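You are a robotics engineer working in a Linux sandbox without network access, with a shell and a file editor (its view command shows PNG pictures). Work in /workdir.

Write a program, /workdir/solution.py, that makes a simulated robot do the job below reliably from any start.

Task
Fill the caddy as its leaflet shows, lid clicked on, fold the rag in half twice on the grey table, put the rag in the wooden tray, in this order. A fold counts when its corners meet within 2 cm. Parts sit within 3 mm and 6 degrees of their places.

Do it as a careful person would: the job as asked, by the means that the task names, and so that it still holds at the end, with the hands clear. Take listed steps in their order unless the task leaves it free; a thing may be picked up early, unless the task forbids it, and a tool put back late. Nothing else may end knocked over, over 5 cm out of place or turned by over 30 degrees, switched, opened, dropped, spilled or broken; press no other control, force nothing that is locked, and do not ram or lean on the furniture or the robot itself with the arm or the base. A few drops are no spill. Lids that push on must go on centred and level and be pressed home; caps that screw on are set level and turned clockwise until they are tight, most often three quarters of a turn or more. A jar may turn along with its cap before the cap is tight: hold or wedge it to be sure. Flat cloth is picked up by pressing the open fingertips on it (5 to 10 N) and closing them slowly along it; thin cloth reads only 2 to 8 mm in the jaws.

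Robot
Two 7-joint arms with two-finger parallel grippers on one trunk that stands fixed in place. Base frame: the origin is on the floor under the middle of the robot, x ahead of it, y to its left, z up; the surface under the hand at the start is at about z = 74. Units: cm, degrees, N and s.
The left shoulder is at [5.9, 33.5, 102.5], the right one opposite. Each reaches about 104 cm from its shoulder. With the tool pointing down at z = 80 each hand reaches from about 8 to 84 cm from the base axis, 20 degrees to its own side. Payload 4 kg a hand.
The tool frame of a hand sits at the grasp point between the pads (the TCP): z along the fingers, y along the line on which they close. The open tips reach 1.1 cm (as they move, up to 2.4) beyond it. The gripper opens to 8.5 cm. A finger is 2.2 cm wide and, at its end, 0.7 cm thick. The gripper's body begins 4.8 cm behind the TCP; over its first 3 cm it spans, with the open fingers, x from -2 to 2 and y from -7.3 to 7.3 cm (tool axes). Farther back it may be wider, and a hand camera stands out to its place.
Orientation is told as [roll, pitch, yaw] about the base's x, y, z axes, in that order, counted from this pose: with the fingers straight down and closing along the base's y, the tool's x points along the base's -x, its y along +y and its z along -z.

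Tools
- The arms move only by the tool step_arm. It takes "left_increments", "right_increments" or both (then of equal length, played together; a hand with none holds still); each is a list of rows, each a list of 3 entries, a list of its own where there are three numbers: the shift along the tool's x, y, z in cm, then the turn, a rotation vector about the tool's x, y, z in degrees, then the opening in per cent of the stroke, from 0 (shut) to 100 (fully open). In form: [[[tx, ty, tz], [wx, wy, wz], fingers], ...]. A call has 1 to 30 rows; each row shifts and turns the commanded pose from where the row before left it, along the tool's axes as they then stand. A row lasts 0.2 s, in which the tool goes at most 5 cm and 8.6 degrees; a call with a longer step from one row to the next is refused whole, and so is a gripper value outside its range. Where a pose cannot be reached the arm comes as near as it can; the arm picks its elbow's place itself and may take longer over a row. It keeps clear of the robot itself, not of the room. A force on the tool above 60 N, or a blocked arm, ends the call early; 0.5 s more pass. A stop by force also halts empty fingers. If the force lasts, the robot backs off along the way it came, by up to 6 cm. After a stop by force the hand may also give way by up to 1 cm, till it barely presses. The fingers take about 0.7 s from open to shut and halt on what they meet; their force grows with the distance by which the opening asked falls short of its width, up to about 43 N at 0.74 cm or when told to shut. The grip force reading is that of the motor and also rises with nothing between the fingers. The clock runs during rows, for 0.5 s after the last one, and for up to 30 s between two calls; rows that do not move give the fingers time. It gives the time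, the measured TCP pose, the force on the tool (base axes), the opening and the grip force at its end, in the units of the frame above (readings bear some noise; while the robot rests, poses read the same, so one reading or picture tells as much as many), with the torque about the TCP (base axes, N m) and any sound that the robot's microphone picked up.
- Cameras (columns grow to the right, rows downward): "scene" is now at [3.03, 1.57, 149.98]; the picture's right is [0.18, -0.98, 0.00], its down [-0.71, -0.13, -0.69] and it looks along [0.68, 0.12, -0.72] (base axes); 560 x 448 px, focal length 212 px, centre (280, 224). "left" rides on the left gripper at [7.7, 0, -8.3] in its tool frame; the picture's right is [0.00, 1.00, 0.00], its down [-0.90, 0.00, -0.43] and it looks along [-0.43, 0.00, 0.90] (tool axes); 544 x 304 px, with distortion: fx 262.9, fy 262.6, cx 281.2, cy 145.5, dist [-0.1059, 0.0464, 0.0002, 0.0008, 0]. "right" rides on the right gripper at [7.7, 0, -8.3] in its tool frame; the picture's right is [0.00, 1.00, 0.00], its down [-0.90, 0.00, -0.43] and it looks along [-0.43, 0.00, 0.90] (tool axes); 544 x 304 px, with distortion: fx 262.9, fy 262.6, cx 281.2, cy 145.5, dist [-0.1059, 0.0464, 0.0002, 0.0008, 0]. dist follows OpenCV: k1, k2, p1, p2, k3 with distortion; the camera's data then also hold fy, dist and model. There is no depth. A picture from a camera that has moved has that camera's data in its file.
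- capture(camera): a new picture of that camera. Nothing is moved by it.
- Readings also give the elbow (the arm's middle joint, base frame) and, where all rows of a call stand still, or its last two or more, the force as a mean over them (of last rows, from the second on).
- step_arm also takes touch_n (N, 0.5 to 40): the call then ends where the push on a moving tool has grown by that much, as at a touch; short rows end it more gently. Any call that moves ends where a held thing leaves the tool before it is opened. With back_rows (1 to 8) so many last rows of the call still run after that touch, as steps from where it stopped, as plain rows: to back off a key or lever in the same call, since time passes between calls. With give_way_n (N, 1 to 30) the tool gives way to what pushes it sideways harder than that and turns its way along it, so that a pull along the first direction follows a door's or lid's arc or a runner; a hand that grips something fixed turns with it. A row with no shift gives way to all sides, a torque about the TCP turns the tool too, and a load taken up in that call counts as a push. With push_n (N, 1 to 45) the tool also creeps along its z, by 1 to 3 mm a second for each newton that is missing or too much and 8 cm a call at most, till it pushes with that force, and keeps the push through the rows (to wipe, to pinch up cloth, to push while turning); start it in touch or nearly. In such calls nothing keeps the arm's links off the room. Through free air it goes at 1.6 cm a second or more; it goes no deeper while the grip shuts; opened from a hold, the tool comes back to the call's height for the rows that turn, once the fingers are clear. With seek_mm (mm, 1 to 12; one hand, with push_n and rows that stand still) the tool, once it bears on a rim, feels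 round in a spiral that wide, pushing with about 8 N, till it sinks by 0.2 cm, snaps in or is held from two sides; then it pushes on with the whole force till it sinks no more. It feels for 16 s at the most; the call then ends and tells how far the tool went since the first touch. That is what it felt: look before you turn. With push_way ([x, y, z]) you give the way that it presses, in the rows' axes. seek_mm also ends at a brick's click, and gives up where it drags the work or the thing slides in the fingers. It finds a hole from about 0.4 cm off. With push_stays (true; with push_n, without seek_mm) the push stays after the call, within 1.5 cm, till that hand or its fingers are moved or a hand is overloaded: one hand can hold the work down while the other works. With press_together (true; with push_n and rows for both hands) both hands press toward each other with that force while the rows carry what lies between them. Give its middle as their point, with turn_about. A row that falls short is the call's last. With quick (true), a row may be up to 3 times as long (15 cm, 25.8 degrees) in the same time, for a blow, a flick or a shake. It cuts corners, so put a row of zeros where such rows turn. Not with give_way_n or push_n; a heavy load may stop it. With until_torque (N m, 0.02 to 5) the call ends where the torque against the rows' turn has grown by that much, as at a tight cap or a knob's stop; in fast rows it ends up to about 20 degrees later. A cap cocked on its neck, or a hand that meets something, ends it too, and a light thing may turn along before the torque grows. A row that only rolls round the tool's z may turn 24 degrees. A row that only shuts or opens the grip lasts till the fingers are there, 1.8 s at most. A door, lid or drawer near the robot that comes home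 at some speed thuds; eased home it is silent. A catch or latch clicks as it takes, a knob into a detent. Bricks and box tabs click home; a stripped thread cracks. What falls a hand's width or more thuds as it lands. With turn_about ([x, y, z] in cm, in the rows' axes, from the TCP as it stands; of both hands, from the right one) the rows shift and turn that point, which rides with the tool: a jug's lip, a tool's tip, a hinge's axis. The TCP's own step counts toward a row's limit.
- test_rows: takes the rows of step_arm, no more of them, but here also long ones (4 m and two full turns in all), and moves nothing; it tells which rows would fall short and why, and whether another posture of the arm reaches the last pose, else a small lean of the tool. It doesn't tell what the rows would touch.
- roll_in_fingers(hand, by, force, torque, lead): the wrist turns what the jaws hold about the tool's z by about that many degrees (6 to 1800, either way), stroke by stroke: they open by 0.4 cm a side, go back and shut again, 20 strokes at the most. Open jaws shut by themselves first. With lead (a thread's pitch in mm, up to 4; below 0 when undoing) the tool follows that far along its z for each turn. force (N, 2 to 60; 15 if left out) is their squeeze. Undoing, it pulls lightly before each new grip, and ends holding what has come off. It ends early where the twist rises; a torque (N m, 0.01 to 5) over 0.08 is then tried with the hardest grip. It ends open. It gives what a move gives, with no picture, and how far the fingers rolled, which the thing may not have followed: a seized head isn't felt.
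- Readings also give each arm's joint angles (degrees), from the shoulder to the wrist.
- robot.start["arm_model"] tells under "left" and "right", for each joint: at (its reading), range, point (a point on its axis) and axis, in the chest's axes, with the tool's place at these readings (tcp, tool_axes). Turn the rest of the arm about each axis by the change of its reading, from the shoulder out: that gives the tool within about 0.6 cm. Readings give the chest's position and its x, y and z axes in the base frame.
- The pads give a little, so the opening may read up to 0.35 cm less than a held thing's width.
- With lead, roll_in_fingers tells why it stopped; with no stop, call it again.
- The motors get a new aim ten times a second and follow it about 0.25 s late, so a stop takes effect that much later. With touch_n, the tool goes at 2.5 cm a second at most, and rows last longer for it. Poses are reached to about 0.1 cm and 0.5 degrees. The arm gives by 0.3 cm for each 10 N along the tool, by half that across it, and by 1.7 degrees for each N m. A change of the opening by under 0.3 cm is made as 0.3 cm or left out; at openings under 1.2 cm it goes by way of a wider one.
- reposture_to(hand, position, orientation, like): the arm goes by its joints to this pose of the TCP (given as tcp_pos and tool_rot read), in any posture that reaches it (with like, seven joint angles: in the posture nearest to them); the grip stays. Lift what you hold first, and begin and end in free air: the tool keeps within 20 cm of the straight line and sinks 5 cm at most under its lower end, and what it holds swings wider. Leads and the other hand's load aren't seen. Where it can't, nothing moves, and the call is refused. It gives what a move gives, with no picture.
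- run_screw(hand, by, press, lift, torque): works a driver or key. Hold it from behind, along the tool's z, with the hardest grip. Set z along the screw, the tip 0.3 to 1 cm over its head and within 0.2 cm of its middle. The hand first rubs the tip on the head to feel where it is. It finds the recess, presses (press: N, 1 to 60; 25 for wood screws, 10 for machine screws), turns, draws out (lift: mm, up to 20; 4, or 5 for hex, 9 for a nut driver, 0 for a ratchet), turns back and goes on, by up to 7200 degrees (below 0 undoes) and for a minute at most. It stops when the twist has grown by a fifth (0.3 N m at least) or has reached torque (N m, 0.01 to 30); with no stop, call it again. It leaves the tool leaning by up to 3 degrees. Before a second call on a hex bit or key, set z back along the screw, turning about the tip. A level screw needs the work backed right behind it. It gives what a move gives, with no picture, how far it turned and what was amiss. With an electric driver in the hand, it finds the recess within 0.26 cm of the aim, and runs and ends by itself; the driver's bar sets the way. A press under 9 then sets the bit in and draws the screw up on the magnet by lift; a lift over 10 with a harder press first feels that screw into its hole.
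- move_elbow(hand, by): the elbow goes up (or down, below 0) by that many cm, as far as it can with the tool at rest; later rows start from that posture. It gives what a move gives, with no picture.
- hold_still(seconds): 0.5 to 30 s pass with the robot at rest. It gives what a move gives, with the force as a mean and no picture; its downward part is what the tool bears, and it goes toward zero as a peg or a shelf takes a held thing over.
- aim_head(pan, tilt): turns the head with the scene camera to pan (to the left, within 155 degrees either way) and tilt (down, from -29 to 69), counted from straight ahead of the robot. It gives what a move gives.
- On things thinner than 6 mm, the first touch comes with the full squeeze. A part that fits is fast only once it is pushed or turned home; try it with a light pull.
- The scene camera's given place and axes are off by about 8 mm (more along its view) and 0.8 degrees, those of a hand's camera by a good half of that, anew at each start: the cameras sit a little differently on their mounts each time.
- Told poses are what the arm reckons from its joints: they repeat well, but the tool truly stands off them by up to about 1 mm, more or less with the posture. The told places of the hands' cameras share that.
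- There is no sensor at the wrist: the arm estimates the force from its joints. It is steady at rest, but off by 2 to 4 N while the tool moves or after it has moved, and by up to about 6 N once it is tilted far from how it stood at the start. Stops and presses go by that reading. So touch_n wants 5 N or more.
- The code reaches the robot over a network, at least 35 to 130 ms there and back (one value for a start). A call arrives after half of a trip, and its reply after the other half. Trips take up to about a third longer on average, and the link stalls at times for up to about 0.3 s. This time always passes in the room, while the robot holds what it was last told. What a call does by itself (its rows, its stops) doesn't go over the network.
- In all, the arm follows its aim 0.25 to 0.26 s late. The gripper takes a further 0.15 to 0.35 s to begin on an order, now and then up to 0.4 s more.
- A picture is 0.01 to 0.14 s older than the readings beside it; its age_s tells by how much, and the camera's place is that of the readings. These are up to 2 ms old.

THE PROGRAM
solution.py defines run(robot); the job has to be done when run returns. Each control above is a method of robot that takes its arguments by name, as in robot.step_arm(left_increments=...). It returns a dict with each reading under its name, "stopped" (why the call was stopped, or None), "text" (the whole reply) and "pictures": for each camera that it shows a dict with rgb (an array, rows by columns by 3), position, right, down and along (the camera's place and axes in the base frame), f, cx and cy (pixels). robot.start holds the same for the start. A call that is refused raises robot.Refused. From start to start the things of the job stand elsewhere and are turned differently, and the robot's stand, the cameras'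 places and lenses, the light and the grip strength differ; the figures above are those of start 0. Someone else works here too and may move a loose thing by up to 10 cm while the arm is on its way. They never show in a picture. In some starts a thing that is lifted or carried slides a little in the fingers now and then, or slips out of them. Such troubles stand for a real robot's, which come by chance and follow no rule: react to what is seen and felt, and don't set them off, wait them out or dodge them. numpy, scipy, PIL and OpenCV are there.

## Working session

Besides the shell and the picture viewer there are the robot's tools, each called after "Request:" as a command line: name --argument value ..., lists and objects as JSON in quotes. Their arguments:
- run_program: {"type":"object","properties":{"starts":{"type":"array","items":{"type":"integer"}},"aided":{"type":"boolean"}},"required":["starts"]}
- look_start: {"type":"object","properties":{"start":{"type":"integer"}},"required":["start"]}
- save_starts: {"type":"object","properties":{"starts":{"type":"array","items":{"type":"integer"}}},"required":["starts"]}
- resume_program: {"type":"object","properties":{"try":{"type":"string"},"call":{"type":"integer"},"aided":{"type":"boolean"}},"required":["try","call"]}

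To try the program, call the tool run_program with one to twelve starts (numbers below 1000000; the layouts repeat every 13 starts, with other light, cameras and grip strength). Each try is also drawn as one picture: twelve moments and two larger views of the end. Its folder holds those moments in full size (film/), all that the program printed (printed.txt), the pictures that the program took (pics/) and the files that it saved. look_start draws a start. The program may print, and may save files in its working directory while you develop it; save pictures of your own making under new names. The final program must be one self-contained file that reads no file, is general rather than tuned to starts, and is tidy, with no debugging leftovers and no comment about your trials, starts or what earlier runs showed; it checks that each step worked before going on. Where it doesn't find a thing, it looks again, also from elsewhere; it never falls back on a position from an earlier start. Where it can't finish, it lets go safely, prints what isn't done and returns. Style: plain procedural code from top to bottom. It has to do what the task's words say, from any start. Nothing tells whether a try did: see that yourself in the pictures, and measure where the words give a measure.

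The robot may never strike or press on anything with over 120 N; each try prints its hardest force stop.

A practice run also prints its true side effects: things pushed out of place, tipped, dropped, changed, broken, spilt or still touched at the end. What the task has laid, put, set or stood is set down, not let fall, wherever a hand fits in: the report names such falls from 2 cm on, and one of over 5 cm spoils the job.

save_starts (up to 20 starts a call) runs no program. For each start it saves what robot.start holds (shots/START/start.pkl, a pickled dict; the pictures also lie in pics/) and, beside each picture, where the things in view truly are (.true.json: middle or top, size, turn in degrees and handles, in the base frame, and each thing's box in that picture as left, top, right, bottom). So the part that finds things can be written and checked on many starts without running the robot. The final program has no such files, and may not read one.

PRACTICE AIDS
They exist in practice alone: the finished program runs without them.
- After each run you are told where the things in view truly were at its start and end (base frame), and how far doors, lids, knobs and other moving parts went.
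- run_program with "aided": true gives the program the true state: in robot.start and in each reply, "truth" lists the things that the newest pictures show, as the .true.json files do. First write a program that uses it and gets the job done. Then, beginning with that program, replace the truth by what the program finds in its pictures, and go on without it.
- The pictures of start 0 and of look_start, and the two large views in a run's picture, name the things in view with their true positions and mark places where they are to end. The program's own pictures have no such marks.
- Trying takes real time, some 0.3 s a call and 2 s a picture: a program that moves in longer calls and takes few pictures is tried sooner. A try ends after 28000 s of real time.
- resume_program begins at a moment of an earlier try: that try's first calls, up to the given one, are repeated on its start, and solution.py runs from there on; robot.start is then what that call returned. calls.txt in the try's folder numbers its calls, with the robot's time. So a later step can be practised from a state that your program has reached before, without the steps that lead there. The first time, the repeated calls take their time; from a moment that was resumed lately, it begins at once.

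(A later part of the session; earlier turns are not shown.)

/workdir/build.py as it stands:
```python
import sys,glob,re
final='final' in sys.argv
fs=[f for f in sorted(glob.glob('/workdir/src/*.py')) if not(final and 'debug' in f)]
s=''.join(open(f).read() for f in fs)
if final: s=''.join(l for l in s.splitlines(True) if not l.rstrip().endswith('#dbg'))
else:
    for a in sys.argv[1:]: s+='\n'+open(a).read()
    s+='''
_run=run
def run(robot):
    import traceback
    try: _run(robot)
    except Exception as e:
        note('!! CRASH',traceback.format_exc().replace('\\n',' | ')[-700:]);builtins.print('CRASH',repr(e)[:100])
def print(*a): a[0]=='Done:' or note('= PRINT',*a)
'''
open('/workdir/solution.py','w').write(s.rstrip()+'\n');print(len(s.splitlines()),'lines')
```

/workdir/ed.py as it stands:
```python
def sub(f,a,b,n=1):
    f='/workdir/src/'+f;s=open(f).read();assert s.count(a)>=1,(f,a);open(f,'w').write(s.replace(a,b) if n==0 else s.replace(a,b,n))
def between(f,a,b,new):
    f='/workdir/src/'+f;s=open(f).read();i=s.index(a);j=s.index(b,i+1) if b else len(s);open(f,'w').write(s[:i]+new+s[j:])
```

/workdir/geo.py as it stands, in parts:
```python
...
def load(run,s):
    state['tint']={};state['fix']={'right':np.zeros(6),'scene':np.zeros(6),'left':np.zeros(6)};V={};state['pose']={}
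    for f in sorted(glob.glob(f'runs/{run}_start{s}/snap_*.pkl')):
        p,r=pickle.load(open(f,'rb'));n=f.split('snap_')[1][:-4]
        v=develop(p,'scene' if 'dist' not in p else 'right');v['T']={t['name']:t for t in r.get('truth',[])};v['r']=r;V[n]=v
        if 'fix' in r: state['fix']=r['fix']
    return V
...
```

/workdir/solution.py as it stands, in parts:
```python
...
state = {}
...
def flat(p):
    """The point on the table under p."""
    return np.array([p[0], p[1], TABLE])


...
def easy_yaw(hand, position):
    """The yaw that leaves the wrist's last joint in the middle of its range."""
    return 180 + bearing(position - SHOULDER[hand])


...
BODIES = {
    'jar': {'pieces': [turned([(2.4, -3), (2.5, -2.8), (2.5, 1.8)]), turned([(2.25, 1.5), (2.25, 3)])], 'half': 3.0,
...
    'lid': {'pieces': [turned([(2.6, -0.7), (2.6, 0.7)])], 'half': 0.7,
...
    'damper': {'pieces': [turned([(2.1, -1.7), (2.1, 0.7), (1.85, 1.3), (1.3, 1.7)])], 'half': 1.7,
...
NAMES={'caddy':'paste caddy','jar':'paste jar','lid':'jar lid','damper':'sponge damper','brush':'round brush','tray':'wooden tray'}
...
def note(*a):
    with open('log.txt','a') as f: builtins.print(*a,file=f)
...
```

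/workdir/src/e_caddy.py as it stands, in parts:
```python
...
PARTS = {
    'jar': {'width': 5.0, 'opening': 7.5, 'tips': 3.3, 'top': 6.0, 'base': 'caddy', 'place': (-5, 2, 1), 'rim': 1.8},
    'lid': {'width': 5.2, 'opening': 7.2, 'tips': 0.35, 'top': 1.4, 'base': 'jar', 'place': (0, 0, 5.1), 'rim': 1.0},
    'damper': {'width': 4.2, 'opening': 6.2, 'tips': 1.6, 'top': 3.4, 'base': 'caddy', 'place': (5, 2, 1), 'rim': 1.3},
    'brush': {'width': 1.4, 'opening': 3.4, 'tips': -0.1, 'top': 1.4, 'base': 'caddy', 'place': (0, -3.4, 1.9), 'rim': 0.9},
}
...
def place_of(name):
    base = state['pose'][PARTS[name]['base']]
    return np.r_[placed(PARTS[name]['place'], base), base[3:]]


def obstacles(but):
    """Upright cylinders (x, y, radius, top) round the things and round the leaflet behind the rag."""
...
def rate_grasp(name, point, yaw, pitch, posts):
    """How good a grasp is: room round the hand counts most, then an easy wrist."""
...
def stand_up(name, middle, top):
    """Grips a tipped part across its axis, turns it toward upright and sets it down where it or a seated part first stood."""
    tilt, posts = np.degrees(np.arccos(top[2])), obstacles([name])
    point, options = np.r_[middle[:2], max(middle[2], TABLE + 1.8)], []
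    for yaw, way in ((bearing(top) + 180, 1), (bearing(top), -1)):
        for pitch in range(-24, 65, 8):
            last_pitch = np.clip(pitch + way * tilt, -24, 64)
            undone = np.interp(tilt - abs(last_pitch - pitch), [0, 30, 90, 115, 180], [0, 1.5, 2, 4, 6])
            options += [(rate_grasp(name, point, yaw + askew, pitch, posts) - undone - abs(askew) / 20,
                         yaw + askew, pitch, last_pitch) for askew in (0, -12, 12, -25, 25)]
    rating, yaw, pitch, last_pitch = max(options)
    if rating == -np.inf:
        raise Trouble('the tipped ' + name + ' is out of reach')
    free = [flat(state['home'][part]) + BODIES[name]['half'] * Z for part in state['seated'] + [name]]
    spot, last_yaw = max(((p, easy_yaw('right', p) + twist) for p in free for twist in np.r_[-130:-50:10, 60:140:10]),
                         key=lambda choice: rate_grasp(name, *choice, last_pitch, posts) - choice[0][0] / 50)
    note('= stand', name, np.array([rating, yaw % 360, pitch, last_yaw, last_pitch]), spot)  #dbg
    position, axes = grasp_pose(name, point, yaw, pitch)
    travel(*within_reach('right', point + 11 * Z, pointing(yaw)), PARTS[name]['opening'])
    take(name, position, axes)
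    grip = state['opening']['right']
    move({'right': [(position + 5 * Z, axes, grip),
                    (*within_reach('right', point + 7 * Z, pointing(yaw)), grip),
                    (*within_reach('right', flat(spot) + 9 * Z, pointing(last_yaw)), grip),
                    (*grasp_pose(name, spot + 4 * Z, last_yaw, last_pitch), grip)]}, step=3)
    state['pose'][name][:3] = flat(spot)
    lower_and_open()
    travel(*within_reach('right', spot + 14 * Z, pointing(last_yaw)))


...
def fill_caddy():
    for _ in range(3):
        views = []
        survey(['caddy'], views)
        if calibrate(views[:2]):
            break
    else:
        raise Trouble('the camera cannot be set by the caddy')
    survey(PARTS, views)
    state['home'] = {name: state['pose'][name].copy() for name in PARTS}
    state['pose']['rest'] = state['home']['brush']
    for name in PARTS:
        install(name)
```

```bash
cd /workdir && python3 - <<'E'
from ed import *
f='e_caddy.py'
sub(f,"and sets it down where it or a seated part first stood.","and sets it down where there is most room.")
between(f,"    free = [flat(state['home'][part])","    note('= stand'",'''    spot = max((state['middle'] + [x, y, BODIES[name]['half']] for x in range(-4, 17, 2) for y in range(-36, -25, 2)),
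               key=lambda p: np.min(np.linalg.norm(p[:2] - posts[:, :2], axis=1) - posts[:, 2] - posts[:, 3] / 3))
    last_yaw = max(easy_yaw('right', spot) + np.r_[-130:-50:10, 60:140:10],
                   key=lambda yaw: rate_grasp(name, spot, yaw, last_pitch, posts))
''')
sub(f,"""    state['home'] = {name: state['pose'][name].copy() for name in PARTS}
    state['pose']['rest'] = state['home']['brush']
""","""    state['pose']['rest'] = state['pose']['brush'].copy()
""")
E
grep -n "home" src/*.py | cut -c1-120; python3 build.py >/dev/null; cat > g33.py <<'E'
import glob,json,numpy as np
from solution import *
from builtins import print
for s in range(13):
    T={}
    for f in glob.glob(f'shots/{s}/pics/*.true.json'):
        J=json.load(open(f));J=J if isinstance(J,list) else J.get('things',J);T.update({t['name']:t for t in J})
    P={k:np.r_[T[v]['centre'][:2],T[v]['centre'][2]-T[v]['size'][2]/2,0,0,T[v]['yaw']] for k,v in NAMES.items() if k!='tray'}
    state.update(pose=P,middle=flat(T['rag']['centre']));P['rest']=P['brush'].copy();o=''
    for name in ('jar','lid','damper'):
        posts=obstacles([name])
        spot = max((state['middle'] + [x, y, BODIES[name]['half']] for x in range(-4, 17, 2) for y in range(-36, -25, 2)),
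               key=lambda p: np.min(np.linalg.norm(p[:2] - posts[:, :2], axis=1) - posts[:, 2] - posts[:, 3] / 3))
        r=[max(rate_grasp(name,spot,y,p,posts) for y in easy_yaw('right', spot) + np.r_[-130:-50:10, 60:140:10]) for p in (64,-24)]
        o+=f" | {name} {spot[:2]} room {np.min(np.linalg.norm(spot[:2] - posts[:, :2], axis=1) - posts[:, 2]):.1f} {np.array(r)}"
        P[name]=place_of(name)
    print(s,o)
E
python3 g33.py
```

```text
src/e_caddy.py:247:    """Presses the lid home with the shut fingertips; tells whether it has clicked."""
0  | jar [ 63.5 -15.8] room 5.3 [-0.35  1.  ] | lid [ 75.5 -25.8] room 5.9 [0.05 0.95] | damper [ 71.5 -25.8] room 9.4 [-0.72  0.98]
1  | jar [ 66.9 -30.7] room 6.2 [-0.91  0.88] | lid [ 66.9 -30.7] room 6.2 [-1.38 -0.4 ] | damper [ 68.9 -38.7] room 7.6 [-1.86  1.  ]
2  | jar [ 66.5 -31.8] room 6.5 [0.05 1.  ] | lid [ 68.5 -31.8] room 8.3 [0.05 1.  ] | damper [ 68.5 -31.8] room 8.3 [0.05 1.  ]
3  | jar [ 70.  -32.6] room 7.7 [-0.88  0.98] | lid [ 70.  -32.6] room 7.7 [-2.02  0.73] | damper [ 70.  -32.6] room 7.7 [-1.86  0.95]
4  | jar [ 55.4 -27. ] room 8.3 [0.05 1.05] | lid [ 55.4 -27. ] room 8.3 [0.05 1.05] | damper [ 61.4 -37. ] room 9.7 [-0.03  1.05]
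5  | jar [ 45.8 -33.5] room 8.5 [0.05 1.05] | lid [ 45.8 -33.5] room 8.5 [0.05 1.05] | damper [ 45.8 -33.5] room 8.5 [0.05 1.05]
6  | jar [ 58.5 -42. ] room 8.5 [0.05 1.05] | lid [ 58.5 -42. ] room 8.5 [0.05 1.05] | damper [ 58.5 -42. ] room 8.5 [0.05 1.05]
7  | jar [ 54.2 -41.3] room 6.5 [-0.05  1.05] | lid [ 54.2 -41.3] room 6.5 [-0.99  0.66] | damper [ 54.2 -41.3] room 6.5 [-0.5  1. ]
8  | jar [ 72.3 -33.5] room 6.1 [-1.32  0.55] | lid [ 72.3 -33.5] room 6.1 [-2.52 -0.59] | damper [ 58.3 -23.5] room 6.9 [-0.    1.05]
9  | jar [ 57.8 -19.8] room 6.9 [-0.15  1.05] | lid [ 57.8 -19.8] room 6.9 [-0.85  0.21] | damper [ 59.8 -17.8] room 9.4 [-0.    1.05]
10  | jar [ 44.5 -19.3] room 6.6 [0.05 1.05] | lid [ 44.5 -19.3] room 6.6 [0.02 1.05] | damper [ 44.5 -19.3] room 6.6 [0.05 1.05]
11  | jar [ 47.3 -28.2] room 3.7 [-0.7   0.81] | lid [ 47.3 -28.2] room 3.7 [-1.75 -0.59] | damper [ 61.3 -38.2] room 8.0 [-1.51  1.05]
12  | jar [ 53.8 -21.4] room 8.6 [0.05 1.05] | lid [ 53.8 -21.4] room 8.6 [0.05 1.05] | damper [ 53.8 -21.4] room 8.6 [0.05 1.05]
```

```bash
cd /workdir && python3 build.py && python3 mock2.py 4 0 2>&1 | tail -20 && wc -l src/*.py solution.py
```

```text
1521 lines
!! GAVE UP the rag does not slide to the table's edge
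= PRINT Stopped: the rag does not slide to the table's edge. Not done: putting the rag in the tray
= TRAY w 10.02 3.9 true [  1. -36.] 03 [-30.   -0.2] 12 [-30.   -0.2] top [-1.4 36.2] MAX 47.7 h 74.3 [-0.77 29.95 36.04  0.9 ] [-16.1 -54.3] [ 14.1 -18.1]
= TRAY w 10.02 3.9 true [  1. -36.] 03 [-30.   -0.2] 12 [-30.   -0.2] top [-1.4 36.2] MAX 47.7 h 74.3 [-0.77 29.95 36.04  0.9 ] [-16.1 -54.3] [ 14.1 -18.1]
= TRAY w 10.02 3.9 true [  1. -36.] 03 [-30.   -0.2] 12 [-30.   -0.2] top [-1.4 36.2] MAX 47.7 h 74.3 [-0.77 29.95 36.04  0.9 ] [-16.1 -54.3] [ 14.1 -18.1]
!! GAVE UP the rag does not lie folded in the tray
= PRINT Stopped: the rag does not lie folded in the tray. Not done: putting the rag in the tray
mock ok 4 179.5 ['jar', 'lid', 'damper', 'brush']
mock ok 0 208.0 ['jar', 'lid', 'damper', 'brush']
    54 src/a_head.py
   143 src/b_motion.py
   197 src/c_camera.py
   201 src/d_find.py
   406 src/e_caddy.py
   409 src/f_rag.py
    53 src/y_debug.py
    50 src/z_run.py
  1521 solution.py
  3034 total
```

```bash
cd /workdir && cat src/a_head.py src/b_motion.py src/c_camera.py
```

```text
"""Fill the paste caddy, fold the rag in half twice and lay it in the wooden tray.

The right hand's camera measures the things by fitting their outlines to its pictures.
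Lengths are in cm and angles in degrees, in the robot's base frame.
"""
import re

import cv2
import numpy as np
from scipy.optimize import least_squares
from scipy.spatial.transform import Rotation

X, Y, Z = np.eye(3)
HANDS = ('left', 'right')
TABLE = 74.0
BENCH = 16.0                            # the x of the front of the robot's own stand
SHOULDER = {'left': np.array([5.9, 33.5, 102.5]), 'right': np.array([5.9, -33.5, 102.5])}
WRIST = 30.9                            # from the TCP back to the wrist's centre
STROKE = 8.52                           # the jaws' widest opening
SHUT_TIPS = np.array([0, 0, 2.42])      # the shut fingertips, in tool axes
CAMERA = np.array([7.7, 0, -8.3])       # a hand's camera, in tool axes

state = {}


class Trouble(Exception):
    """A step cannot be finished."""


class Released(Trouble):
    """A move ended because something seemed to leave the jaws."""


def about(axis, angle):
    return Rotation.from_rotvec(np.asarray(axis, float) * np.radians(angle)).as_matrix()


def unit(v):
    return v / np.linalg.norm(v)


def flat(p):
    """The point on the table under p."""
    return np.array([p[0], p[1], TABLE])


def bearing(v):
    return np.degrees(np.arctan2(v[1], v[0]))


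def wrap(angle):
    return (angle + 180) % 360 - 180


# ---------------------------------------------------------------- moving the arms

def pointing(yaw, pitch=0.0):
    """Tool axes with the fingers down; a pitch above 0 points them toward the camera's side."""
    return about(Z, yaw) @ about(Y, pitch) @ np.diag([-1.0, 1, -1])


def tool(hand):
    """The TCP's place and axes."""
    turn = Rotation.from_euler('xyz', state['reply'][hand + '_tool_rot'], degrees=True)
    return np.array(state['reply'][hand + '_tcp_pos'], float), turn.as_matrix() @ pointing(0)


def width(hand):
    return state['reply'][hand + '_width']


def tip_length(opening):
    """How far the fingertips reach beyond the TCP at that opening."""
    return np.interp(opening, [0, 1.73, 3.44, 5.12, 6.84, STROKE], [2.42, 2.44, 2.33, 2.08, 1.68, 1.09])


def easy_yaw(hand, position):
    """The yaw that leaves the wrist's last joint in the middle of its range."""
    return 180 + bearing(position - SHOULDER[hand])


def attitude(hand, position, axes):
    """The tool's lean, as a rotation vector, and its yaw, counted within the wrist's range."""
    lean = np.degrees(np.cross(-Z, axes[:, 2]) / np.sinc(np.arccos(np.clip(-axes[2, 2], -1, 1)) / np.pi))
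    yaw, middle = bearing(about(lean, -1) @ axes[:, 1]) - 90, easy_yaw(hand, position)
    return np.r_[lean, middle + wrap(yaw - middle)]


def stretch(hand, position, axes):
    """The distance from the shoulder to the wrist's centre."""
    return np.linalg.norm(position - WRIST * axes[:, 2] - SHOULDER[hand])


def within_reach(hand, point, axes, offset=SHUT_TIPS):
    """The tool pose that has a point at this offset, leaned about that point as far as the arm needs."""
    for _ in range(120):
        length = stretch(hand, point - axes @ offset, axes)
        if 25.5 <= length <= 69:
            break
        to_point = axes @ (offset + WRIST * Z)
        axes = about(unit(np.cross(to_point, point - SHOULDER[hand])), 0.5 if length > 69 else -0.5) @ axes
    return point - axes @ offset, axes


def percent(opening):
    return float(np.clip(opening / STROKE * 100, 0, 100))


def play(rows, **options):
    """Plays each hand's rows; tells whether a touch, where one was asked for, ended them."""
    for first in range(0, len(next(iter(rows.values()))), 30):
        batch = {hand + '_increments': rows[hand][first:first + 30] for hand in rows}
        reply = state['reply'] = state['robot'].step_arm(**batch, **options)
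        state['snapped'] = state['snapped'] or 'heard: snap' in reply['text']
        note_call(rows, options)  #dbg
        if reply['stopped'] and 'left the tool' in reply['stopped']:
            state['row'] = first + int((re.findall(r'row (\d+)', reply['stopped']) or [30])[0])
            raise Released(reply['stopped'])
        if reply['stopped'] and {'touch_n', 'seek_mm'} & set(options):
            return True
        if reply['stopped'] or 'out of reach' in reply['text']:
            raise Trouble(reply['stopped'] or 'a pose is out of reach')
    return False


def move(paths, step=4.5, **options):
    """Leads each hand through its list of (position, axes, opening), the hands in step.

    A plain move that ends early though nothing was lost goes on from where it stopped.
    """
    rows, ends = {hand: [] for hand in paths}, [0]
    now = {hand: tool(hand) for hand in paths}
    for goals in zip(*paths.values()):
        legs = [[np.r_[p[0], attitude(hand, *p[:2])] for p in (now[hand], goal)] for hand, goal in zip(paths, goals)]
        count = 1 + int(max(max(np.linalg.norm((b - a)[:3]) / step,
                                (np.linalg.norm((b - a)[3:6]) + abs(b[6] - a[6])) / 8.4) for a, b in legs))
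        ends.append(ends[-1] + count)
        for hand, goal, leg in zip(paths, goals, legs):
            state['opening'][hand] = goal[2]
            for between in np.linspace(*leg, count + 1)[1:]:
                position, axes = now[hand]
                now[hand] = between[:3], about(between[3:6], 1) @ pointing(between[6])
                row = axes.T @ (now[hand][0] - position), Rotation.from_matrix(axes.T @ now[hand][1]).as_rotvec(degrees=True)
                rows[hand].append(np.round(row, 4).tolist() + [percent(goal[2])])
    try:
        return play(rows, **options)
    except Released:
        if options or state['taken'] or min(width(hand) for hand in paths) < 0.1:
            raise
        passed = np.searchsorted(ends[1:-1], state['row'])
        return move({hand: path[passed:] for hand, path in paths.items()}, step)


def shift(hand, by, step=4.5, **options):
    """Moves a hand in a straight line, with its axes and its opening kept."""
    position, axes = tool(hand)
    return move({hand: [(position + by, axes, state['opening'][hand])]}, step, **options)


def jaws(hands, openings, **options):
    """Takes the jaws through these openings, one a row, with the hands at rest."""
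    state['opening'].update({hand: openings[-1] for hand in hands})
    try:
        play({hand: [[[0, 0, 0], [0, 0, 0], percent(opening)] for opening in openings] for hand in hands}, **options)
    except Released:
        if state['taken']:
            raise
        jaws(hands, openings[min(state['row'], len(openings) - 1):], **options)


def unwind(hand, position, yaw=180):
    """Takes an arm by its joints to a plain posture: elbow up, fingers down."""
    side = 1 if hand == 'left' else -1
    swing, twist = -side * bearing(position - SHOULDER[hand]), side * (easy_yaw(hand, position) - yaw)
    try:
        state['reply'] = state['robot'].reposture_to(
            hand=hand, position=[float(p) for p in position], orientation=[0, 0, float(wrap(yaw))],
            like=[float(swing), 15, 0, 100, 0, 65, float(np.clip(twist, -170, 170))])
    except state['robot'].Refused:
        note('!! refused', hand, position)  #dbg
        move({hand: [(position, pointing(yaw), state['opening'][hand])]})
    if state['reply']['stopped']:
        raise Trouble(state['reply']['stopped'])


def wait(seconds):
    state['reply'] = state['robot'].hold_still(seconds=seconds)


def travel(position, axes, opening=None):
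    """Takes the right hand to a pose by a way that passes over the low things."""
    opening = state['opening']['right'] if opening is None else opening
    here, axes_here = tool('right')
    rise = [(here + Z * (TABLE + 12 - here[2]), axes_here, state['opening']['right'])] if here[2] < TABLE + 12 else []
    move({'right': rise + [(position, axes, opening)]})



# ---------------------------------------------------------------- pictures

CELL = 0.2      # the spacing of the grid on which pictures are redrawn from above


def neutral(rgb):
    """The tint that a camera gives to grey: the commonest one among the bright, pale pixels."""
    pixels = rgb.reshape(-1, 3).astype(float)
    pixels = pixels[(pixels.min(1) > 70) & (pixels.max(1) < 250)]
    tint = np.log(pixels[:, [0, 2]] / pixels[:, [1]])
    counts, bins, _ = np.histogram2d(*tint.T, bins=35, range=[[-0.35, 0.35]] * 2)
    peak = np.unravel_index(cv2.GaussianBlur(counts, (0, 0), 1).argmax(), counts.shape)
    red, blue = np.median(tint[np.abs(tint - bins[list(peak)] - 0.01).max(1) < 0.06], axis=0)
    return np.exp([red, 0, blue])


def develop(picture, camera):
    """A picture with its colours balanced and its camera's data as arrays."""
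    if camera not in state['tint']:
        state['tint'][camera] = neutral(picture['rgb'])
    rgb = cv2.GaussianBlur((picture['rgb'] / state['tint'][camera]).astype(np.float32), (0, 0), 0.6)
    return {
        'camera': camera,
        'rgb': rgb,
        'position': np.array(picture['position'], float),
        'axes': np.array([picture['right'], picture['down'], picture['along']], float),
        'lens': np.array([[picture['f'], 0, picture['cx']],
                          [0, picture.get('fy', picture['f']), picture['cy']], [0, 0, 1]]),
        'dist': np.array(picture.get('dist', np.zeros(5)), float),
    }


def capture(camera):
    """A picture taken with the robot at rest."""
    wait(0.5)
    reply = state['robot'].capture(camera=camera)
    note_picture(camera, reply)  #dbg
    return develop(reply['pictures'][camera], camera)


def mount(view, fix=None):
    """The camera's place and axes, corrected by its mounting error (shift, turn)."""
    fix = state['fix'][view['camera']] if fix is None else fix
    return view['position'] + fix[:3] @ view['axes'], about(fix[3:], 1) @ view['axes']


def to_pixels(view, points, fix=None):
    position, axes = mount(view, fix)
    local = (points - position) @ axes.T
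    x, y = np.moveaxis(local[..., :2] / np.maximum(local[..., 2:], 0.1), -1, 0)
    k1, k2, p1, p2, k3 = view['dist']
    r = np.minimum(x * x + y * y, 3)
    gain = 1 + k1 * r + k2 * r ** 2 + k3 * r ** 3
    bent = np.stack([x * gain + 2 * p1 * x * y + p2 * (r + 2 * x * x),
                     y * gain + 2 * p2 * x * y + p1 * (r + 2 * y * y)], -1)
    return bent * np.diag(view['lens'])[:2] + view['lens'][:2, 2]


def sample(view, pixels):
    """The colours at a grid of pixels; NaN outside the picture."""
    pixels = np.clip(pixels, -9, 9999).astype(np.float32)
    return cv2.remap(view['rgb'], pixels[..., 0], pixels[..., 1], cv2.INTER_LINEAR,
                     borderValue=(np.nan,) * 3)


def from_above(view, centre, half, height):
    """The picture redrawn on a level grid at that height over the table, and the grid."""
    ticks = np.arange(-half, half, CELL)
    grid = np.stack(np.meshgrid(centre[0] + ticks, centre[1] + ticks, [TABLE + height]), -1)[:, :, 0]
    return sample(view, to_pixels(view, grid)), grid


def is_colour(rgb, name):
    """Which of these colours belong to a named kind, by their tint; warm and white are judged against the table."""
    lifted = np.maximum(rgb, 0) + 10
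    red, blue = np.log(lifted[..., 0] / lifted[..., 1]), np.log(lifted[..., 2] / lifted[..., 1])
    if name == 'wood':
        return (red > 0.14) & (red < 0.55) & (blue < -0.17)
    if name == 'beech':
        return (red > 0.02) & (red < 0.55) & (blue < -0.12)
    if name == 'red':
        return (red > 0.2) & (blue > -0.03 - 0.3 * red)
    if name == 'orange':
        return (red > 0.2) & (red - blue > 0.7) & (blue < -0.3) & (rgb[..., 0] > 130 - 100 * (red - blue > 1.1))
    if name == 'green':
        return (red < -0.2) & (blue < 0.03)
    if name == 'blue':
        return (blue > 0.13) & (blue - red > 0.25)
    if name == 'cream':
        return (blue < -0.1) & (red > -0.03) & (red < 0.2)
    if name == 'sponge':
        return is_colour(rgb, 'green') | is_colour(rgb, 'orange')
    pale = (np.abs(red) < 0.17) & (blue < 0.17) & (blue > -0.45) & (rgb[..., 1] > 70)
    around = cv2.blur(np.where(pale[..., None], np.dstack([rgb[..., 0], red - blue, pale]), 0), (81, 81))
    light, warmth = np.moveaxis(around[..., :2] / (around[..., 2:] + 1e-6), -1, 0)
    if name == 'warm':
        return pale & (red - blue - warmth > 0.035)
    return pale & (rgb[..., 0] / (light + 1) + red - blue - warmth > 1.1)


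# ---------------------------------------------------------------- fitting shapes to pictures

def turned(profile, x=0.0, y=0.0):
    """The points of a round shape, from its profile of (radius, height)."""
    angles = np.radians(np.arange(0, 360, 7.5))
    return np.array([[x + radius * np.cos(a), y + radius * np.sin(a), z] for radius, z in profile for a in angles])


def box(length, width, low, high, x=0.0, y=0.0):
    return np.array([[x + i * length / 2, y + j * width / 2, z] for i in (-1, 1) for j in (-1, 1) for z in (low, high)])


def placed(points, pose):
    """Points of a shape at a pose: x, y, z, then roll, pitch, yaw."""
    return Rotation.from_euler('xyz', pose[3:], degrees=True).apply(points) + pose[:3]


def hull_points(view, shape, pose):
    """Points on the outline of a shape's convex pieces and round its holes, each with one just ahead of it."""
    pieces, solid = shape['pieces'] + shape.get('holes', []), len(shape['pieces'])
    corners = [to_pixels(view, placed(piece, pose)).astype(np.float32) for piece in pieces]
    hulls = [cv2.convexHull(c, clockwise=k >= solid, returnPoints=False).ravel() for k, c in enumerate(corners)]
    points, ahead = [pieces[0][0]], [pieces[0][0]]
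    for k, (piece, c, hull) in enumerate(zip(pieces, corners, hulls)):
        others = [corners[m][hulls[m]] for m in range(solid) if m != k and k < solid]
        for i, j in zip(hull, np.roll(hull, -1)):
            if min(piece[i, 2], piece[j, 2]) < shape.get('shaded_below', -1):
                continue
            count = int(np.clip(np.linalg.norm(c[j] - c[i]) / 4, 1, 60))
            for t in (np.arange(count) + 0.5) / count:
                if all(cv2.pointPolygonTest(o, (c[i] + t * (c[j] - c[i])).tolist(), True) < -1 for o in others):
                    points.append(piece[i] + t * (piece[j] - piece[i]))
                    ahead.append(points[-1] + 0.01 * (piece[j] - piece[i]))
    return np.array(points), np.array(ahead)


def outline(view, shape, pose):
    """Points on a shape's outline, or on its rim if it has one, with their outward normals in the picture."""
    if 'rim' in shape:
        points, ahead = shape['rim'][::5], np.roll(shape['rim'], -6, 0)[::5]
    else:
        points, ahead = hull_points(view, shape, pose)
    along = to_pixels(view, placed(ahead, pose)) - to_pixels(view, placed(points, pose))
    return points, along[:, ::-1] * [1, -1] / (np.linalg.norm(along, axis=1, keepdims=True) + 1e-9)


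def find_edges(view, pixels, normals, contrast, reach):
    """The sharpest edge along each normal, within reach pixels; NaN where there is none.

    The contrast weighs red, green and blue so that the inside comes out higher; with None any edge counts.
    """
    steps = np.arange(-reach - 1.5, reach + 1.6, 0.5)
    rgb = sample(view, pixels[:, None] + steps[:, None] * normals[:, None])
    change = rgb[:, :-4] - rgb[:, 4:]
    strength = np.linalg.norm(change, axis=2) if contrast is None else change @ contrast
    before, middle, after, steps = strength[:, :-2], strength[:, 1:-1], strength[:, 2:], steps[3:-3]
    peaks = np.where((middle >= before) & (middle > after), middle, 0)
    rows, best = np.arange(len(pixels)), (peaks / (1 + (steps / reach) ** 2)).argmax(1)
    a, b, c = before[rows, best], middle[rows, best], after[rows, best]
    return np.where(peaks[rows, best] > 7, steps[best] + 0.25 * (a - c) / np.minimum(a - 2 * b + c, -1e-6), np.nan)


def match(view, shape, pose, reach):
    """Pairs the outline with the edges in a picture; also gives the share of it in view that found one."""
    points, normals = outline(view, shape, pose)
    pixels = to_pixels(view, placed(points, pose))
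    offset = find_edges(view, pixels, normals, shape['contrast'], reach)
    found = np.isfinite(offset)
    pairs = view, points[found], normals[found], ((pixels * normals).sum(1) + offset)[found]
    in_view = np.isfinite(sample(view, pixels[None])[0, :, 0]).sum()
    return pairs, np.sum(np.abs(offset[found]) < 1.3) / max(in_view, 0.4 * len(points))


def misses(pairs, pose, fix=None):
    view, points, normals, edges = pairs
    return (to_pixels(view, placed(points, pose), fix) * normals).sum(1) - edges


def solve(residuals, spread, scale):
    """The robust least-squares step, whose entries are expected within about spread."""
    def all_residuals(step):
        r = residuals(step * spread)
        return np.r_[r / np.sqrt(1 + (r / scale) ** 2 / 2), step]
    return least_squares(all_residuals, np.zeros(len(spread)), diff_step=1e-4, max_nfev=25).x * spread


def fit(views, shape, pose, freedom, reaches=(12, 6, 3, 2)):
    """Moves a pose along the rows of freedom till the outline fits; gives it with the share that fits."""
    for reach in reaches:
        pairs = [match(view, shape, pose, reach)[0] for view in views]
        step = solve(lambda s: np.concatenate([misses(p, pose + s @ freedom) for p in pairs]),
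                     np.ones(len(freedom)), reach / 2)
        pose = pose + step @ freedom
    return pose, np.mean([match(view, shape, pose, 2)[1] for view in views])
```

```bash
cd /workdir && cat src/d_find.py src/z_run.py src/y_debug.py
```

```text
# ---------------------------------------------------------------- finding the things

# A shape's origin is the middle of its foot, which rests at one of its levels over the table.
# Its patch is what shows from above: colours, length, width (none if it is round) and height.
HANDLE = turned([(0.55, -7.52), (0.7, -7.05), (0.7, 1.5), (0.7, 2.5)])[:, ::-1] + 0.7 * Z
AT_FERRULE = HANDLE[:, 0] > 2
SHAPES = {
    'caddy': {'pieces': [box(19, 11, 0, 1), turned([(3.25, 1), (3.25, 2.8)], -5, 2),
                         turned([(2.8, 1), (2.8, 2.2)], 5, 2),
                         box(0.8, 3.7, 1, 2.8, -6, -3.4), box(0.8, 3.7, 1, 2.8, 3, -3.4)],
              'holes': [turned([(2.55, 2.78)], -5, 2), turned([(2.15, 2.2)], 5, 2)], 'shaded_below': 0.5,
              'contrast': (1, 0, -1), 'levels': [0], 'patch': (['wood'], 19, 11, 1.2)},
    'jar': {'pieces': [turned([(2.08, 6)])],
            'contrast': (0, 0, -1), 'levels': [0, 1], 'patch': (['white', 'cream', 'warm'], 4.2, None, 5.6)},
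    'lid': {'pieces': [turned([(2.6, 0.05), (2.6, 1.4)])],
            'contrast': (1, -1, 0), 'levels': [0, 1, 6.1], 'patch': (['red'], 5.2, None, 1)},
    'damper': {'pieces': [turned([(1.85, 3), (1.3, 3.4)])],
               'contrast': (1, -1, 0), 'levels': [0, 1], 'patch': (['orange'], 3.5, None, 3)},
    'brush': {'pieces': [HANDLE[~AT_FERRULE | (HANDLE[:, 2] > 0.69)]], 'holes': [HANDLE[AT_FERRULE & (HANDLE[:, 2] > 1)]],
              'contrast': (-1, 0, 1), 'levels': [0, 1.15, 1.9], 'patch': (['blue'], 10, 1.4, 1.8)},
    'tray': {'pieces': [box(27, 23, 0, 3)], 'shaded_below': 0.5,
             'contrast': (1, 0, -1), 'levels': [0], 'patch': (['beech'], 27, 23, 2)},
}
# The round parts as whole bodies about their middles, for when they have tipped over.
# The top is told from the foot by weighing the logs of its red, green and blue, the depth of a dark ring on it, and 1.
BODIES = {
    'jar': {'pieces': [turned([(2.4, -3), (2.5, -2.8), (2.5, 1.8)]), turned([(2.25, 1.5), (2.25, 3)])], 'half': 3.0,
            'contrast': None, 'top look': (0, 2, -2, 0, -0.2), 'patch': (['white', 'warm'], 5, None)},
    'lid': {'pieces': [turned([(2.6, -0.7), (2.6, 0.7)])], 'half': 0.7,
            'contrast': (1, -1, 0), 'top look': (0, 0, 0, -3, 0.1), 'patch': (['red'], 4.6, None)},
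    'damper': {'pieces': [turned([(2.1, -1.7), (2.1, 0.7), (1.85, 1.3), (1.3, 1.7)])], 'half': 1.7,
               'contrast': (0, 1, -1.5), 'top look': (1, -1, 0, 0, 0), 'patch': (['sponge'], 4, None)},
}
SLIDE, RISE, TURN = np.eye(6)[:2] * 2, np.eye(6)[2:3], np.eye(6)[5:] * 10      # ways in which a fit may move
LOOKOUTS = [(-12, -33, 270, 55), (10, -33, 270, 55), (-2, -46, 270, 50), (0, -24, 270, 45),
            (14, -33, 180, 40), (-8, -36, 180, 40), (4, -40, 270, 38)]     # from the rag: x, y; yaw, distance


def look(target, yaw, distance, pitch=0.0):
    """A picture from at least that far off, with the target in the part that the fingers leave free."""
    for more in range(0, 20, 2):
        pose = within_reach('right', target, pointing(yaw, pitch), CAMERA + (distance + more) * about(Y, -15.5) @ Z)
        if clearance(*pose, STROKE, obstacles([])) > 1.5:
            break
    try:
        travel(*pose)
    except Trouble as trouble:
        print('Looking from as near as the arm came:', trouble)
    return capture('right')


def stencil(length, breadth, yaw):
    """A filter that gives 1 on a patch of that size with none of its colour around it."""
    ticks = np.arange(-int((length / 2 + 4) / CELL), int((length / 2 + 4) / CELL) + 1) * CELL
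    along, across, _ = np.moveaxis(np.stack(np.meshgrid(ticks, ticks, [0.0]), -1)[:, :, 0] @ about(Z, yaw), -1, 0)
    if breadth is None:
        beyond = np.hypot(along, across) - length / 2
    else:
        beyond = np.maximum(np.abs(along) - length / 2, np.abs(across) - breadth / 2)
    inside, around = beyond < -0.1, (beyond > 0.4) & (beyond < 1.6)
    return (inside / inside.sum() - around / around.sum()).astype(np.float32)


def spots(views, patch, centre, half):
    """The likeliest few places and yaws of a patch on which two of the pictures agree, with their scores."""
    colours, length, breadth, height = patch
    maps = [from_above(view, centre, half + length / 2, height) for view in views]
    yaws, grid, agreed = range(0, 180, 5) if breadth else [0], maps[0][1], []
    masks = [[is_colour(rgb, colour).astype(np.float32) for colour in colours] for rgb, _ in maps]
    for yaw in yaws:
        scores = [np.max([cv2.filter2D(mask, -1, stencil(length, breadth, yaw), borderType=cv2.BORDER_REPLICATE)
                          for mask in kinds], 0) for kinds in masks]
        agreed.append(scores[0] if len(views) == 1 else np.sort([cv2.dilate(s, np.ones((3, 3))) for s in scores], 0)[-2])
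    best, found = np.max(agreed, 0), []
    while best.max() > 0.3 and len(found) < 6:
        row, column = np.unravel_index(best.argmax(), best.shape)
        yaw = yaws[np.argmax([scores[row, column] for scores in agreed])]
        found.append((np.r_[flat(grid[row, column]), 0, 0, yaw], best.max()))
        best[np.linalg.norm(grid - grid[row, column], axis=2) < 0.7 * length] = 0
    return found


def right_way_round(view, name, rough):
    """A full pose from a patch: the outline tells how caddy and tray are turned, the bristles how the brush is."""
    choices = [rough + [0, 0, 0, 0, 0, turn] for turn in (0, 90 if name == 'tray' else 180)]
    if name in ('caddy', 'tray'):
        fits = [fit([view], SHAPES[name], pose, np.vstack([SLIDE, TURN])) for pose in choices]
        return max(fits, key=lambda found: found[1])[0]
    if name == 'brush':
        choices = [np.r_[placed([2.5, 0, 1.15], pose), pose[3:]] for pose in choices]
        tuft = np.array([[[x, y, 0.7] for x in np.linspace(5, 7, 9)] for y in np.linspace(-0.4, 0.4, 5)])
        return max(choices, key=lambda pose: is_colour(
            sample(view, to_pixels(view, tuft @ about(Z, -pose[5]) + pose[:3])), 'cream').mean())
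    return rough


def settle(views, name, pose):
    """Fits a thing to the pictures, at the nearest of its levels; gives its pose and the share that fits."""
    shape, ways = SHAPES[name], SLIDE if name in BODIES else np.vstack([SLIDE, TURN])
    if len(shape['levels']) > 1:
        pose = fit(views, shape, pose, np.vstack([ways, RISE]))[0]
        pose[2] = min(TABLE + np.array(shape['levels']), key=lambda level: abs(level - 0.15 - pose[2]))
    return fit(views, shape, pose, ways, (6, 3, 2))


def search(views, name, centre, half):
    """The pose of a thing whose patch and outline both show within that square; or None."""
    best, found = 0.33, None
    for rough, score in spots(views, SHAPES[name]['patch'], centre, half):
        nearest = sorted(views, key=lambda view: np.linalg.norm(to_pixels(view, rough[:3]) - [280, 100]))[:2]
        pose, share = settle(nearest, name, right_way_round(nearest[0], name, rough))
        if score * share > best:
            best, found = score * share, pose
    if found is not None: note_fit(name, found, best, 'search')  #dbg
    return found


def lookout_pictures(views):
    """Gives two pictures of the table's right half, then one more from a new place each time."""
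    for count, (x, y, yaw, distance) in enumerate(LOOKOUTS, 1):
        if len(views) < count:
            views.append(look(state['middle'] + [x, y, 0], yaw, distance))
        if count > 1:
            yield views[:count]


def survey(names, views):
    """Finds things wherever they stand on the right half of the table."""
    missing = list(names)
    for pictures in lookout_pictures(views):
        for name in list(missing):
            pose = search(pictures, name, state['middle'] + [6, -30, 0], 40)
            if pose is not None:
                state['pose'][name] = pose
                missing.remove(name)
        if not missing:
            return
    raise Trouble('the ' + ' and the '.join(missing) + ' cannot be found')


def measure(view, name, least=0.5):
    """Renews a thing's pose from a close picture, even if it was moved; tells whether it was seen."""
    known = state['pose'][name]
    pose, share = settle([view], name, known)
    if share < 0.6:
        nearer = fit([view], SHAPES[name], known, SLIDE, (40, 25, 12))[0]
        pose, share = max((pose, share), settle([view], name, nearer), key=lambda found: found[1])
    note_fit(name, pose, share, '')  #dbg
    if share < least:
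        pose = search([view], name, known, 13)
    if pose is not None:
        state['pose'][name] = np.r_[pose[:5], known[5]] if name in BODIES else pose
    return pose is not None


def looks_like_top(views, body, pose, end):
    """Above 0 if one end of a round body looks like its top in the pictures that face it, below 0 if not."""
    face = placed(turned([(radius, body['half'] * end) for radius in (0.9, 1.6, 2.0, 2.3)]), pose).reshape(4, -1, 3)
    way = placed(end * Z, pose) - pose[:3]
    rings = [np.log(sample(view, to_pixels(view, face)) + 10) for view in views
             if way @ unit(view['position'] - pose[:3]) > 0.25]
    looks = [np.r_[logs[0].mean(0), (logs[[0, -1]].min(0) - logs.min(0))[:, 0].mean(), 1] @ body['top look']
             for logs in rings if np.isfinite(logs).all()]
    return np.clip(np.mean(looks), -0.12, 0.12) if looks else 0


def find_tipped(views, name, near):
    """The middle of a round part that lies anyhow near that place, and the way its top points; or None."""
    body, freedom = BODIES[name], np.vstack([SLIDE, RISE, np.eye(6)[4:] * 25])
    best, found = 0.8, None
    for height in (2.7, 4.3):
        for rough, colours_fit in spots(views, body['patch'] + (height,), near, 13)[:2]:
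            for tilt, yaw in [(180, 0)] + [(tilt, yaw) for tilt in (40, 90) for yaw in range(0, 360, 45)]:
                pose, share = fit(views, body, np.r_[rough[:2], TABLE + height, 0, tilt, yaw], freedom, (12, 8, 5, 3))
                score = share + colours_fit / 2 + sum(end * looks_like_top(views, body, pose, end) for end in (1, -1))
                if score > best and placed(body['pieces'][0], pose)[:, 2].min() > TABLE - 0.6:
                    best, found = score, (pose[:3], placed(Z, pose) - pose[:3])
    note_tipped(name, found, best)  #dbg
    return found


def calibrate(far_views):
    """Finds the right camera's mounting error by looking at the caddy from three sides."""
    shape, ways = SHAPES['caddy'], np.vstack([SLIDE, TURN])
    pose, views = state['pose']['caddy'], []
    for twist, distance in ((90, 25), (0, 21), (-90, 25)):
        views.append(look(pose[:3] + Z, easy_yaw('right', pose[:3]) + twist, distance, 15.5))
    pose, fix = right_way_round(views[0], 'caddy', pose), np.zeros(6)
    for reach in (30, 20, 12, 6, 3, 2):
        state['fix']['right'] = fix
        pairs, shares = zip(*[match(view, shape, pose, reach) for view in views + far_views])
        step = solve(lambda s: np.concatenate([misses(p, pose + s[6:] @ ways, fix + s[:6]) for p in pairs]),
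                     np.r_[[0.5] * 6, 1, 1, 1], reach / 2)
        pose, fix = pose + step[6:] @ ways, fix + step[:6]
    note('= calib', fix, np.array(shares))  #dbg
    note_fit('caddy', pose, 0, 'calib')  #dbg
    worked = min(shares[:3]) > 0.35
    state['pose']['caddy'], state['fix']['right'] = pose, fix * worked
    return worked


# ---------------------------------------------------------------- the job

def park():
    for hand in HANDS:
        unwind(hand, PARKED[hand])


def draw_clear(hands):
    """Lifts these hands off the table with their jaws open, and parks them."""
    for hand in hands:
        above = np.r_[tips(hand)[:2], max(tips(hand)[2], TABLE + 16)]
        move({hand: [at_tips(hand, above, tool(hand)[1], max(state['opening'][hand], LOOSE))]}, step=2)
        unwind(hand, PARKED[hand])


def let_go_safely():
    """Sets down on the table whatever the hands hold, and draws them clear."""
    holders = [hand for hand in HANDS if has_cloth(hand) and state['opening'][hand] == 0]
    if is_holding():
        lower_and_open()
    elif holders:
        draw_clear(set(HANDS) - set(holders))
        by = state['middle'] - np.mean([flat(tips(hand)) for hand in holders], 0)
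        way = [12 * Z, by + 12 * Z, by + 3 * Z]
        move({hand: [at_tips(hand, flat(tips(hand)) + offset, tool(hand)[1]) for offset in way] for hand in holders}, step=2)
        jaws(holders, [LOOSE] * 4)
    draw_clear(HANDS)


def run(robot):
    state.update(robot=robot, reply=robot.start, opening={hand: STROKE for hand in HANDS}, tint={}, pose={},
                 fix={camera: np.zeros(6) for camera in HANDS + ('scene',)}, seated=[], taken=None, snapped=False)
    note('== start', os.getcwd().split('start')[-1])  #dbg
    to_do = ['filling the caddy', 'the first fold', 'the second fold', 'putting the rag in the tray']
    try:
        park()
        find_rag_roughly()
        for step in (fill_caddy, fold_once, fold_again, put_in_tray):
            step()
            if len(to_do) == 4: note_end()  #dbg
            print('Done:', to_do.pop(0))
        park()
    except (Trouble, robot.Refused) as trouble:
        note('!! GAVE UP', trouble)  #dbg
        capture('scene')  #dbg
        print(f'Stopped: {trouble}. Not done:', ', '.join(to_do or ['parking the hands']))
        try:
            let_go_safely()
        except (Trouble, robot.Refused) as further:
            print('The hands could not be drawn clear:', further)
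import builtins, pickle, os
np.set_printoptions(precision=2, suppress=True, linewidth=200)
NAMES={'caddy':'paste caddy','jar':'paste jar','lid':'jar lid','damper':'sponge damper','brush':'round brush','tray':'wooden tray'}
DBG={'n':0,'T':{}}
def note(*a):
    with open('log.txt','a') as f: builtins.print(*a,file=f)
def note_call(rows,options):
    r=state['reply'];ex=[l[:140] for l in r['text'].split('\n') if l and not l.startswith(('clock','left_','right_','chest','head pan','left joints','right joints','stops so'))]
    s=f"  t={r['clock']} {options or ''}"
    for h in rows: s+=f" | {h[0]} {r[h+'_tcp_pos']} {r[h+'_tool_rot']} F{r[h+'_wrist_force']} w{r[h+'_width']} J{np.round(r[h+'_joint angles']).astype(int).tolist()}"
    bad=(r['stopped'] and ('touch_n' not in options or 'left the' in r['stopped'])) or 'out of reach' in r['text']
    note(('!!' if bad else '')+s.replace(', ',' '),r['stopped'] or '',ex or '')
def note_picture(camera,r):
    import sys
    r={**state['reply'],**r};DBG['n']+=1;f=sys._getframe(2);tag=f.f_code.co_name
    if tag=='look': tag=f.f_back.f_code.co_name
    DBG['now']={t['name']:t for t in r.get('truth',[])};DBG['T'].update(DBG['now'])
    pickle.dump((r['pictures'][camera],{**{k:v for k,v in r.items() if k!='pictures'},'fix':dict(state['fix']),'pose':{k:v.copy() for k,v in state['pose'].items()}}),open(f"snap_{DBG['n']:02d}_{tag}.pkl",'wb'))
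    note(f"  picture {DBG['n']} {tag}")
def note_fit(name,pose,share,tag,guess=None):
    t=DBG['now'].get(NAMES[name]);e=''
    if t and 'centre' in t:
        tp=np.array([*t['centre'][:2],t['centre'][2]-t['size'][2]/2,0,0,t['yaw']+90*(name=='tray')]);d=pose-tp;R=pointing(attitude('right',*tool('right'))[3])*[1,1,-1]
        e=f"err {R.T@d[:3]} {wrap(d[5]):.1f}"+(f" TILT {t['tilt']}" if t['tilt']>2 and name!='brush' else '')
        if guess is not None: e+=f" slip {R.T@(tp-guess)[:3]}"
    note(f"= fit {DBG['n']} {name} {tag or ''} {share:.2f} {e}")
def note_end():
    T=DBG['T']
    if 'paste caddy' not in T: return
    c=T['paste caddy'];o='= END'
    for n in PARTS:
        t=T.get(NAMES[n])
        if t: o+=f" {n} {about(Z,-c['yaw'])@(np.array(t['centre'])-c['centre']+[0,0,1.4-t['size'][2]/2])-PARTS[n]['place']}"+(f" {wrap(t['yaw']-c['yaw'])}" if n in KEYED else '')
    note(o)


def note_tipped(name,found,score):
    t=DBG['now'].get(NAMES[name])
    if found is None or t is None: return note('= tipped',name,found,t)
    note(f"= tipped {DBG['n']} {name} {score:.2f} err {found[0]-t['centre']} tilt {np.degrees(np.arccos(found[1][2])):.0f} at {bearing(found[1]):.0f} true {t['tilt']} {t['yaw']} {t.get('foot_top_z')}")
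def note_rag(tag,c,*more):
    t=DBG['T'].get('rag');tb=DBG['T'].get('grey table')
    if tb and 'top' not in tb: tb={'top':tb['centre']}
    note('= '+tag,*more,*([] if t is None else ['err',str((c-t['own_corners'])[:,:2].ravel().round(1)),'edge %.2f'%(state['edge']-tb['top'][0]+30)]))
def note_fold(tag,turn,seen,plan,*more):
    t=DBG['now'].get('rag');B=np.array([turn@-Y,turn@X]);f=lambda v:str((B@v).round(1));o=f'= {tag} w {width("left")} {width("right")}'+(f' seen {f(seen-plan)}' if tag not in('TRAY','lifted') else '')
    if t:
        c=np.array(t['own_corners']);g=max(np.linalg.norm(c[i]-c[j]) for i in range(4) for j in range(4))
        m={'once':c[[0,3]],'tail':c[[1,2]]}.get(tag,c).mean(0)
        o+=f' true {f(m-plan)} 03 {f(c[0]-c[3])} 12 {f(c[1]-c[2])}'
        if tag not in('once','tail'): o+=f' top {f((c[0]+c[3]-c[1]-c[2])/2)} MAX {g:.1f} h {t["top_z"]}'
    note(o,*[np.hstack(m).round(2) for m in more])
def peek(tag,turn,origin): pass
```

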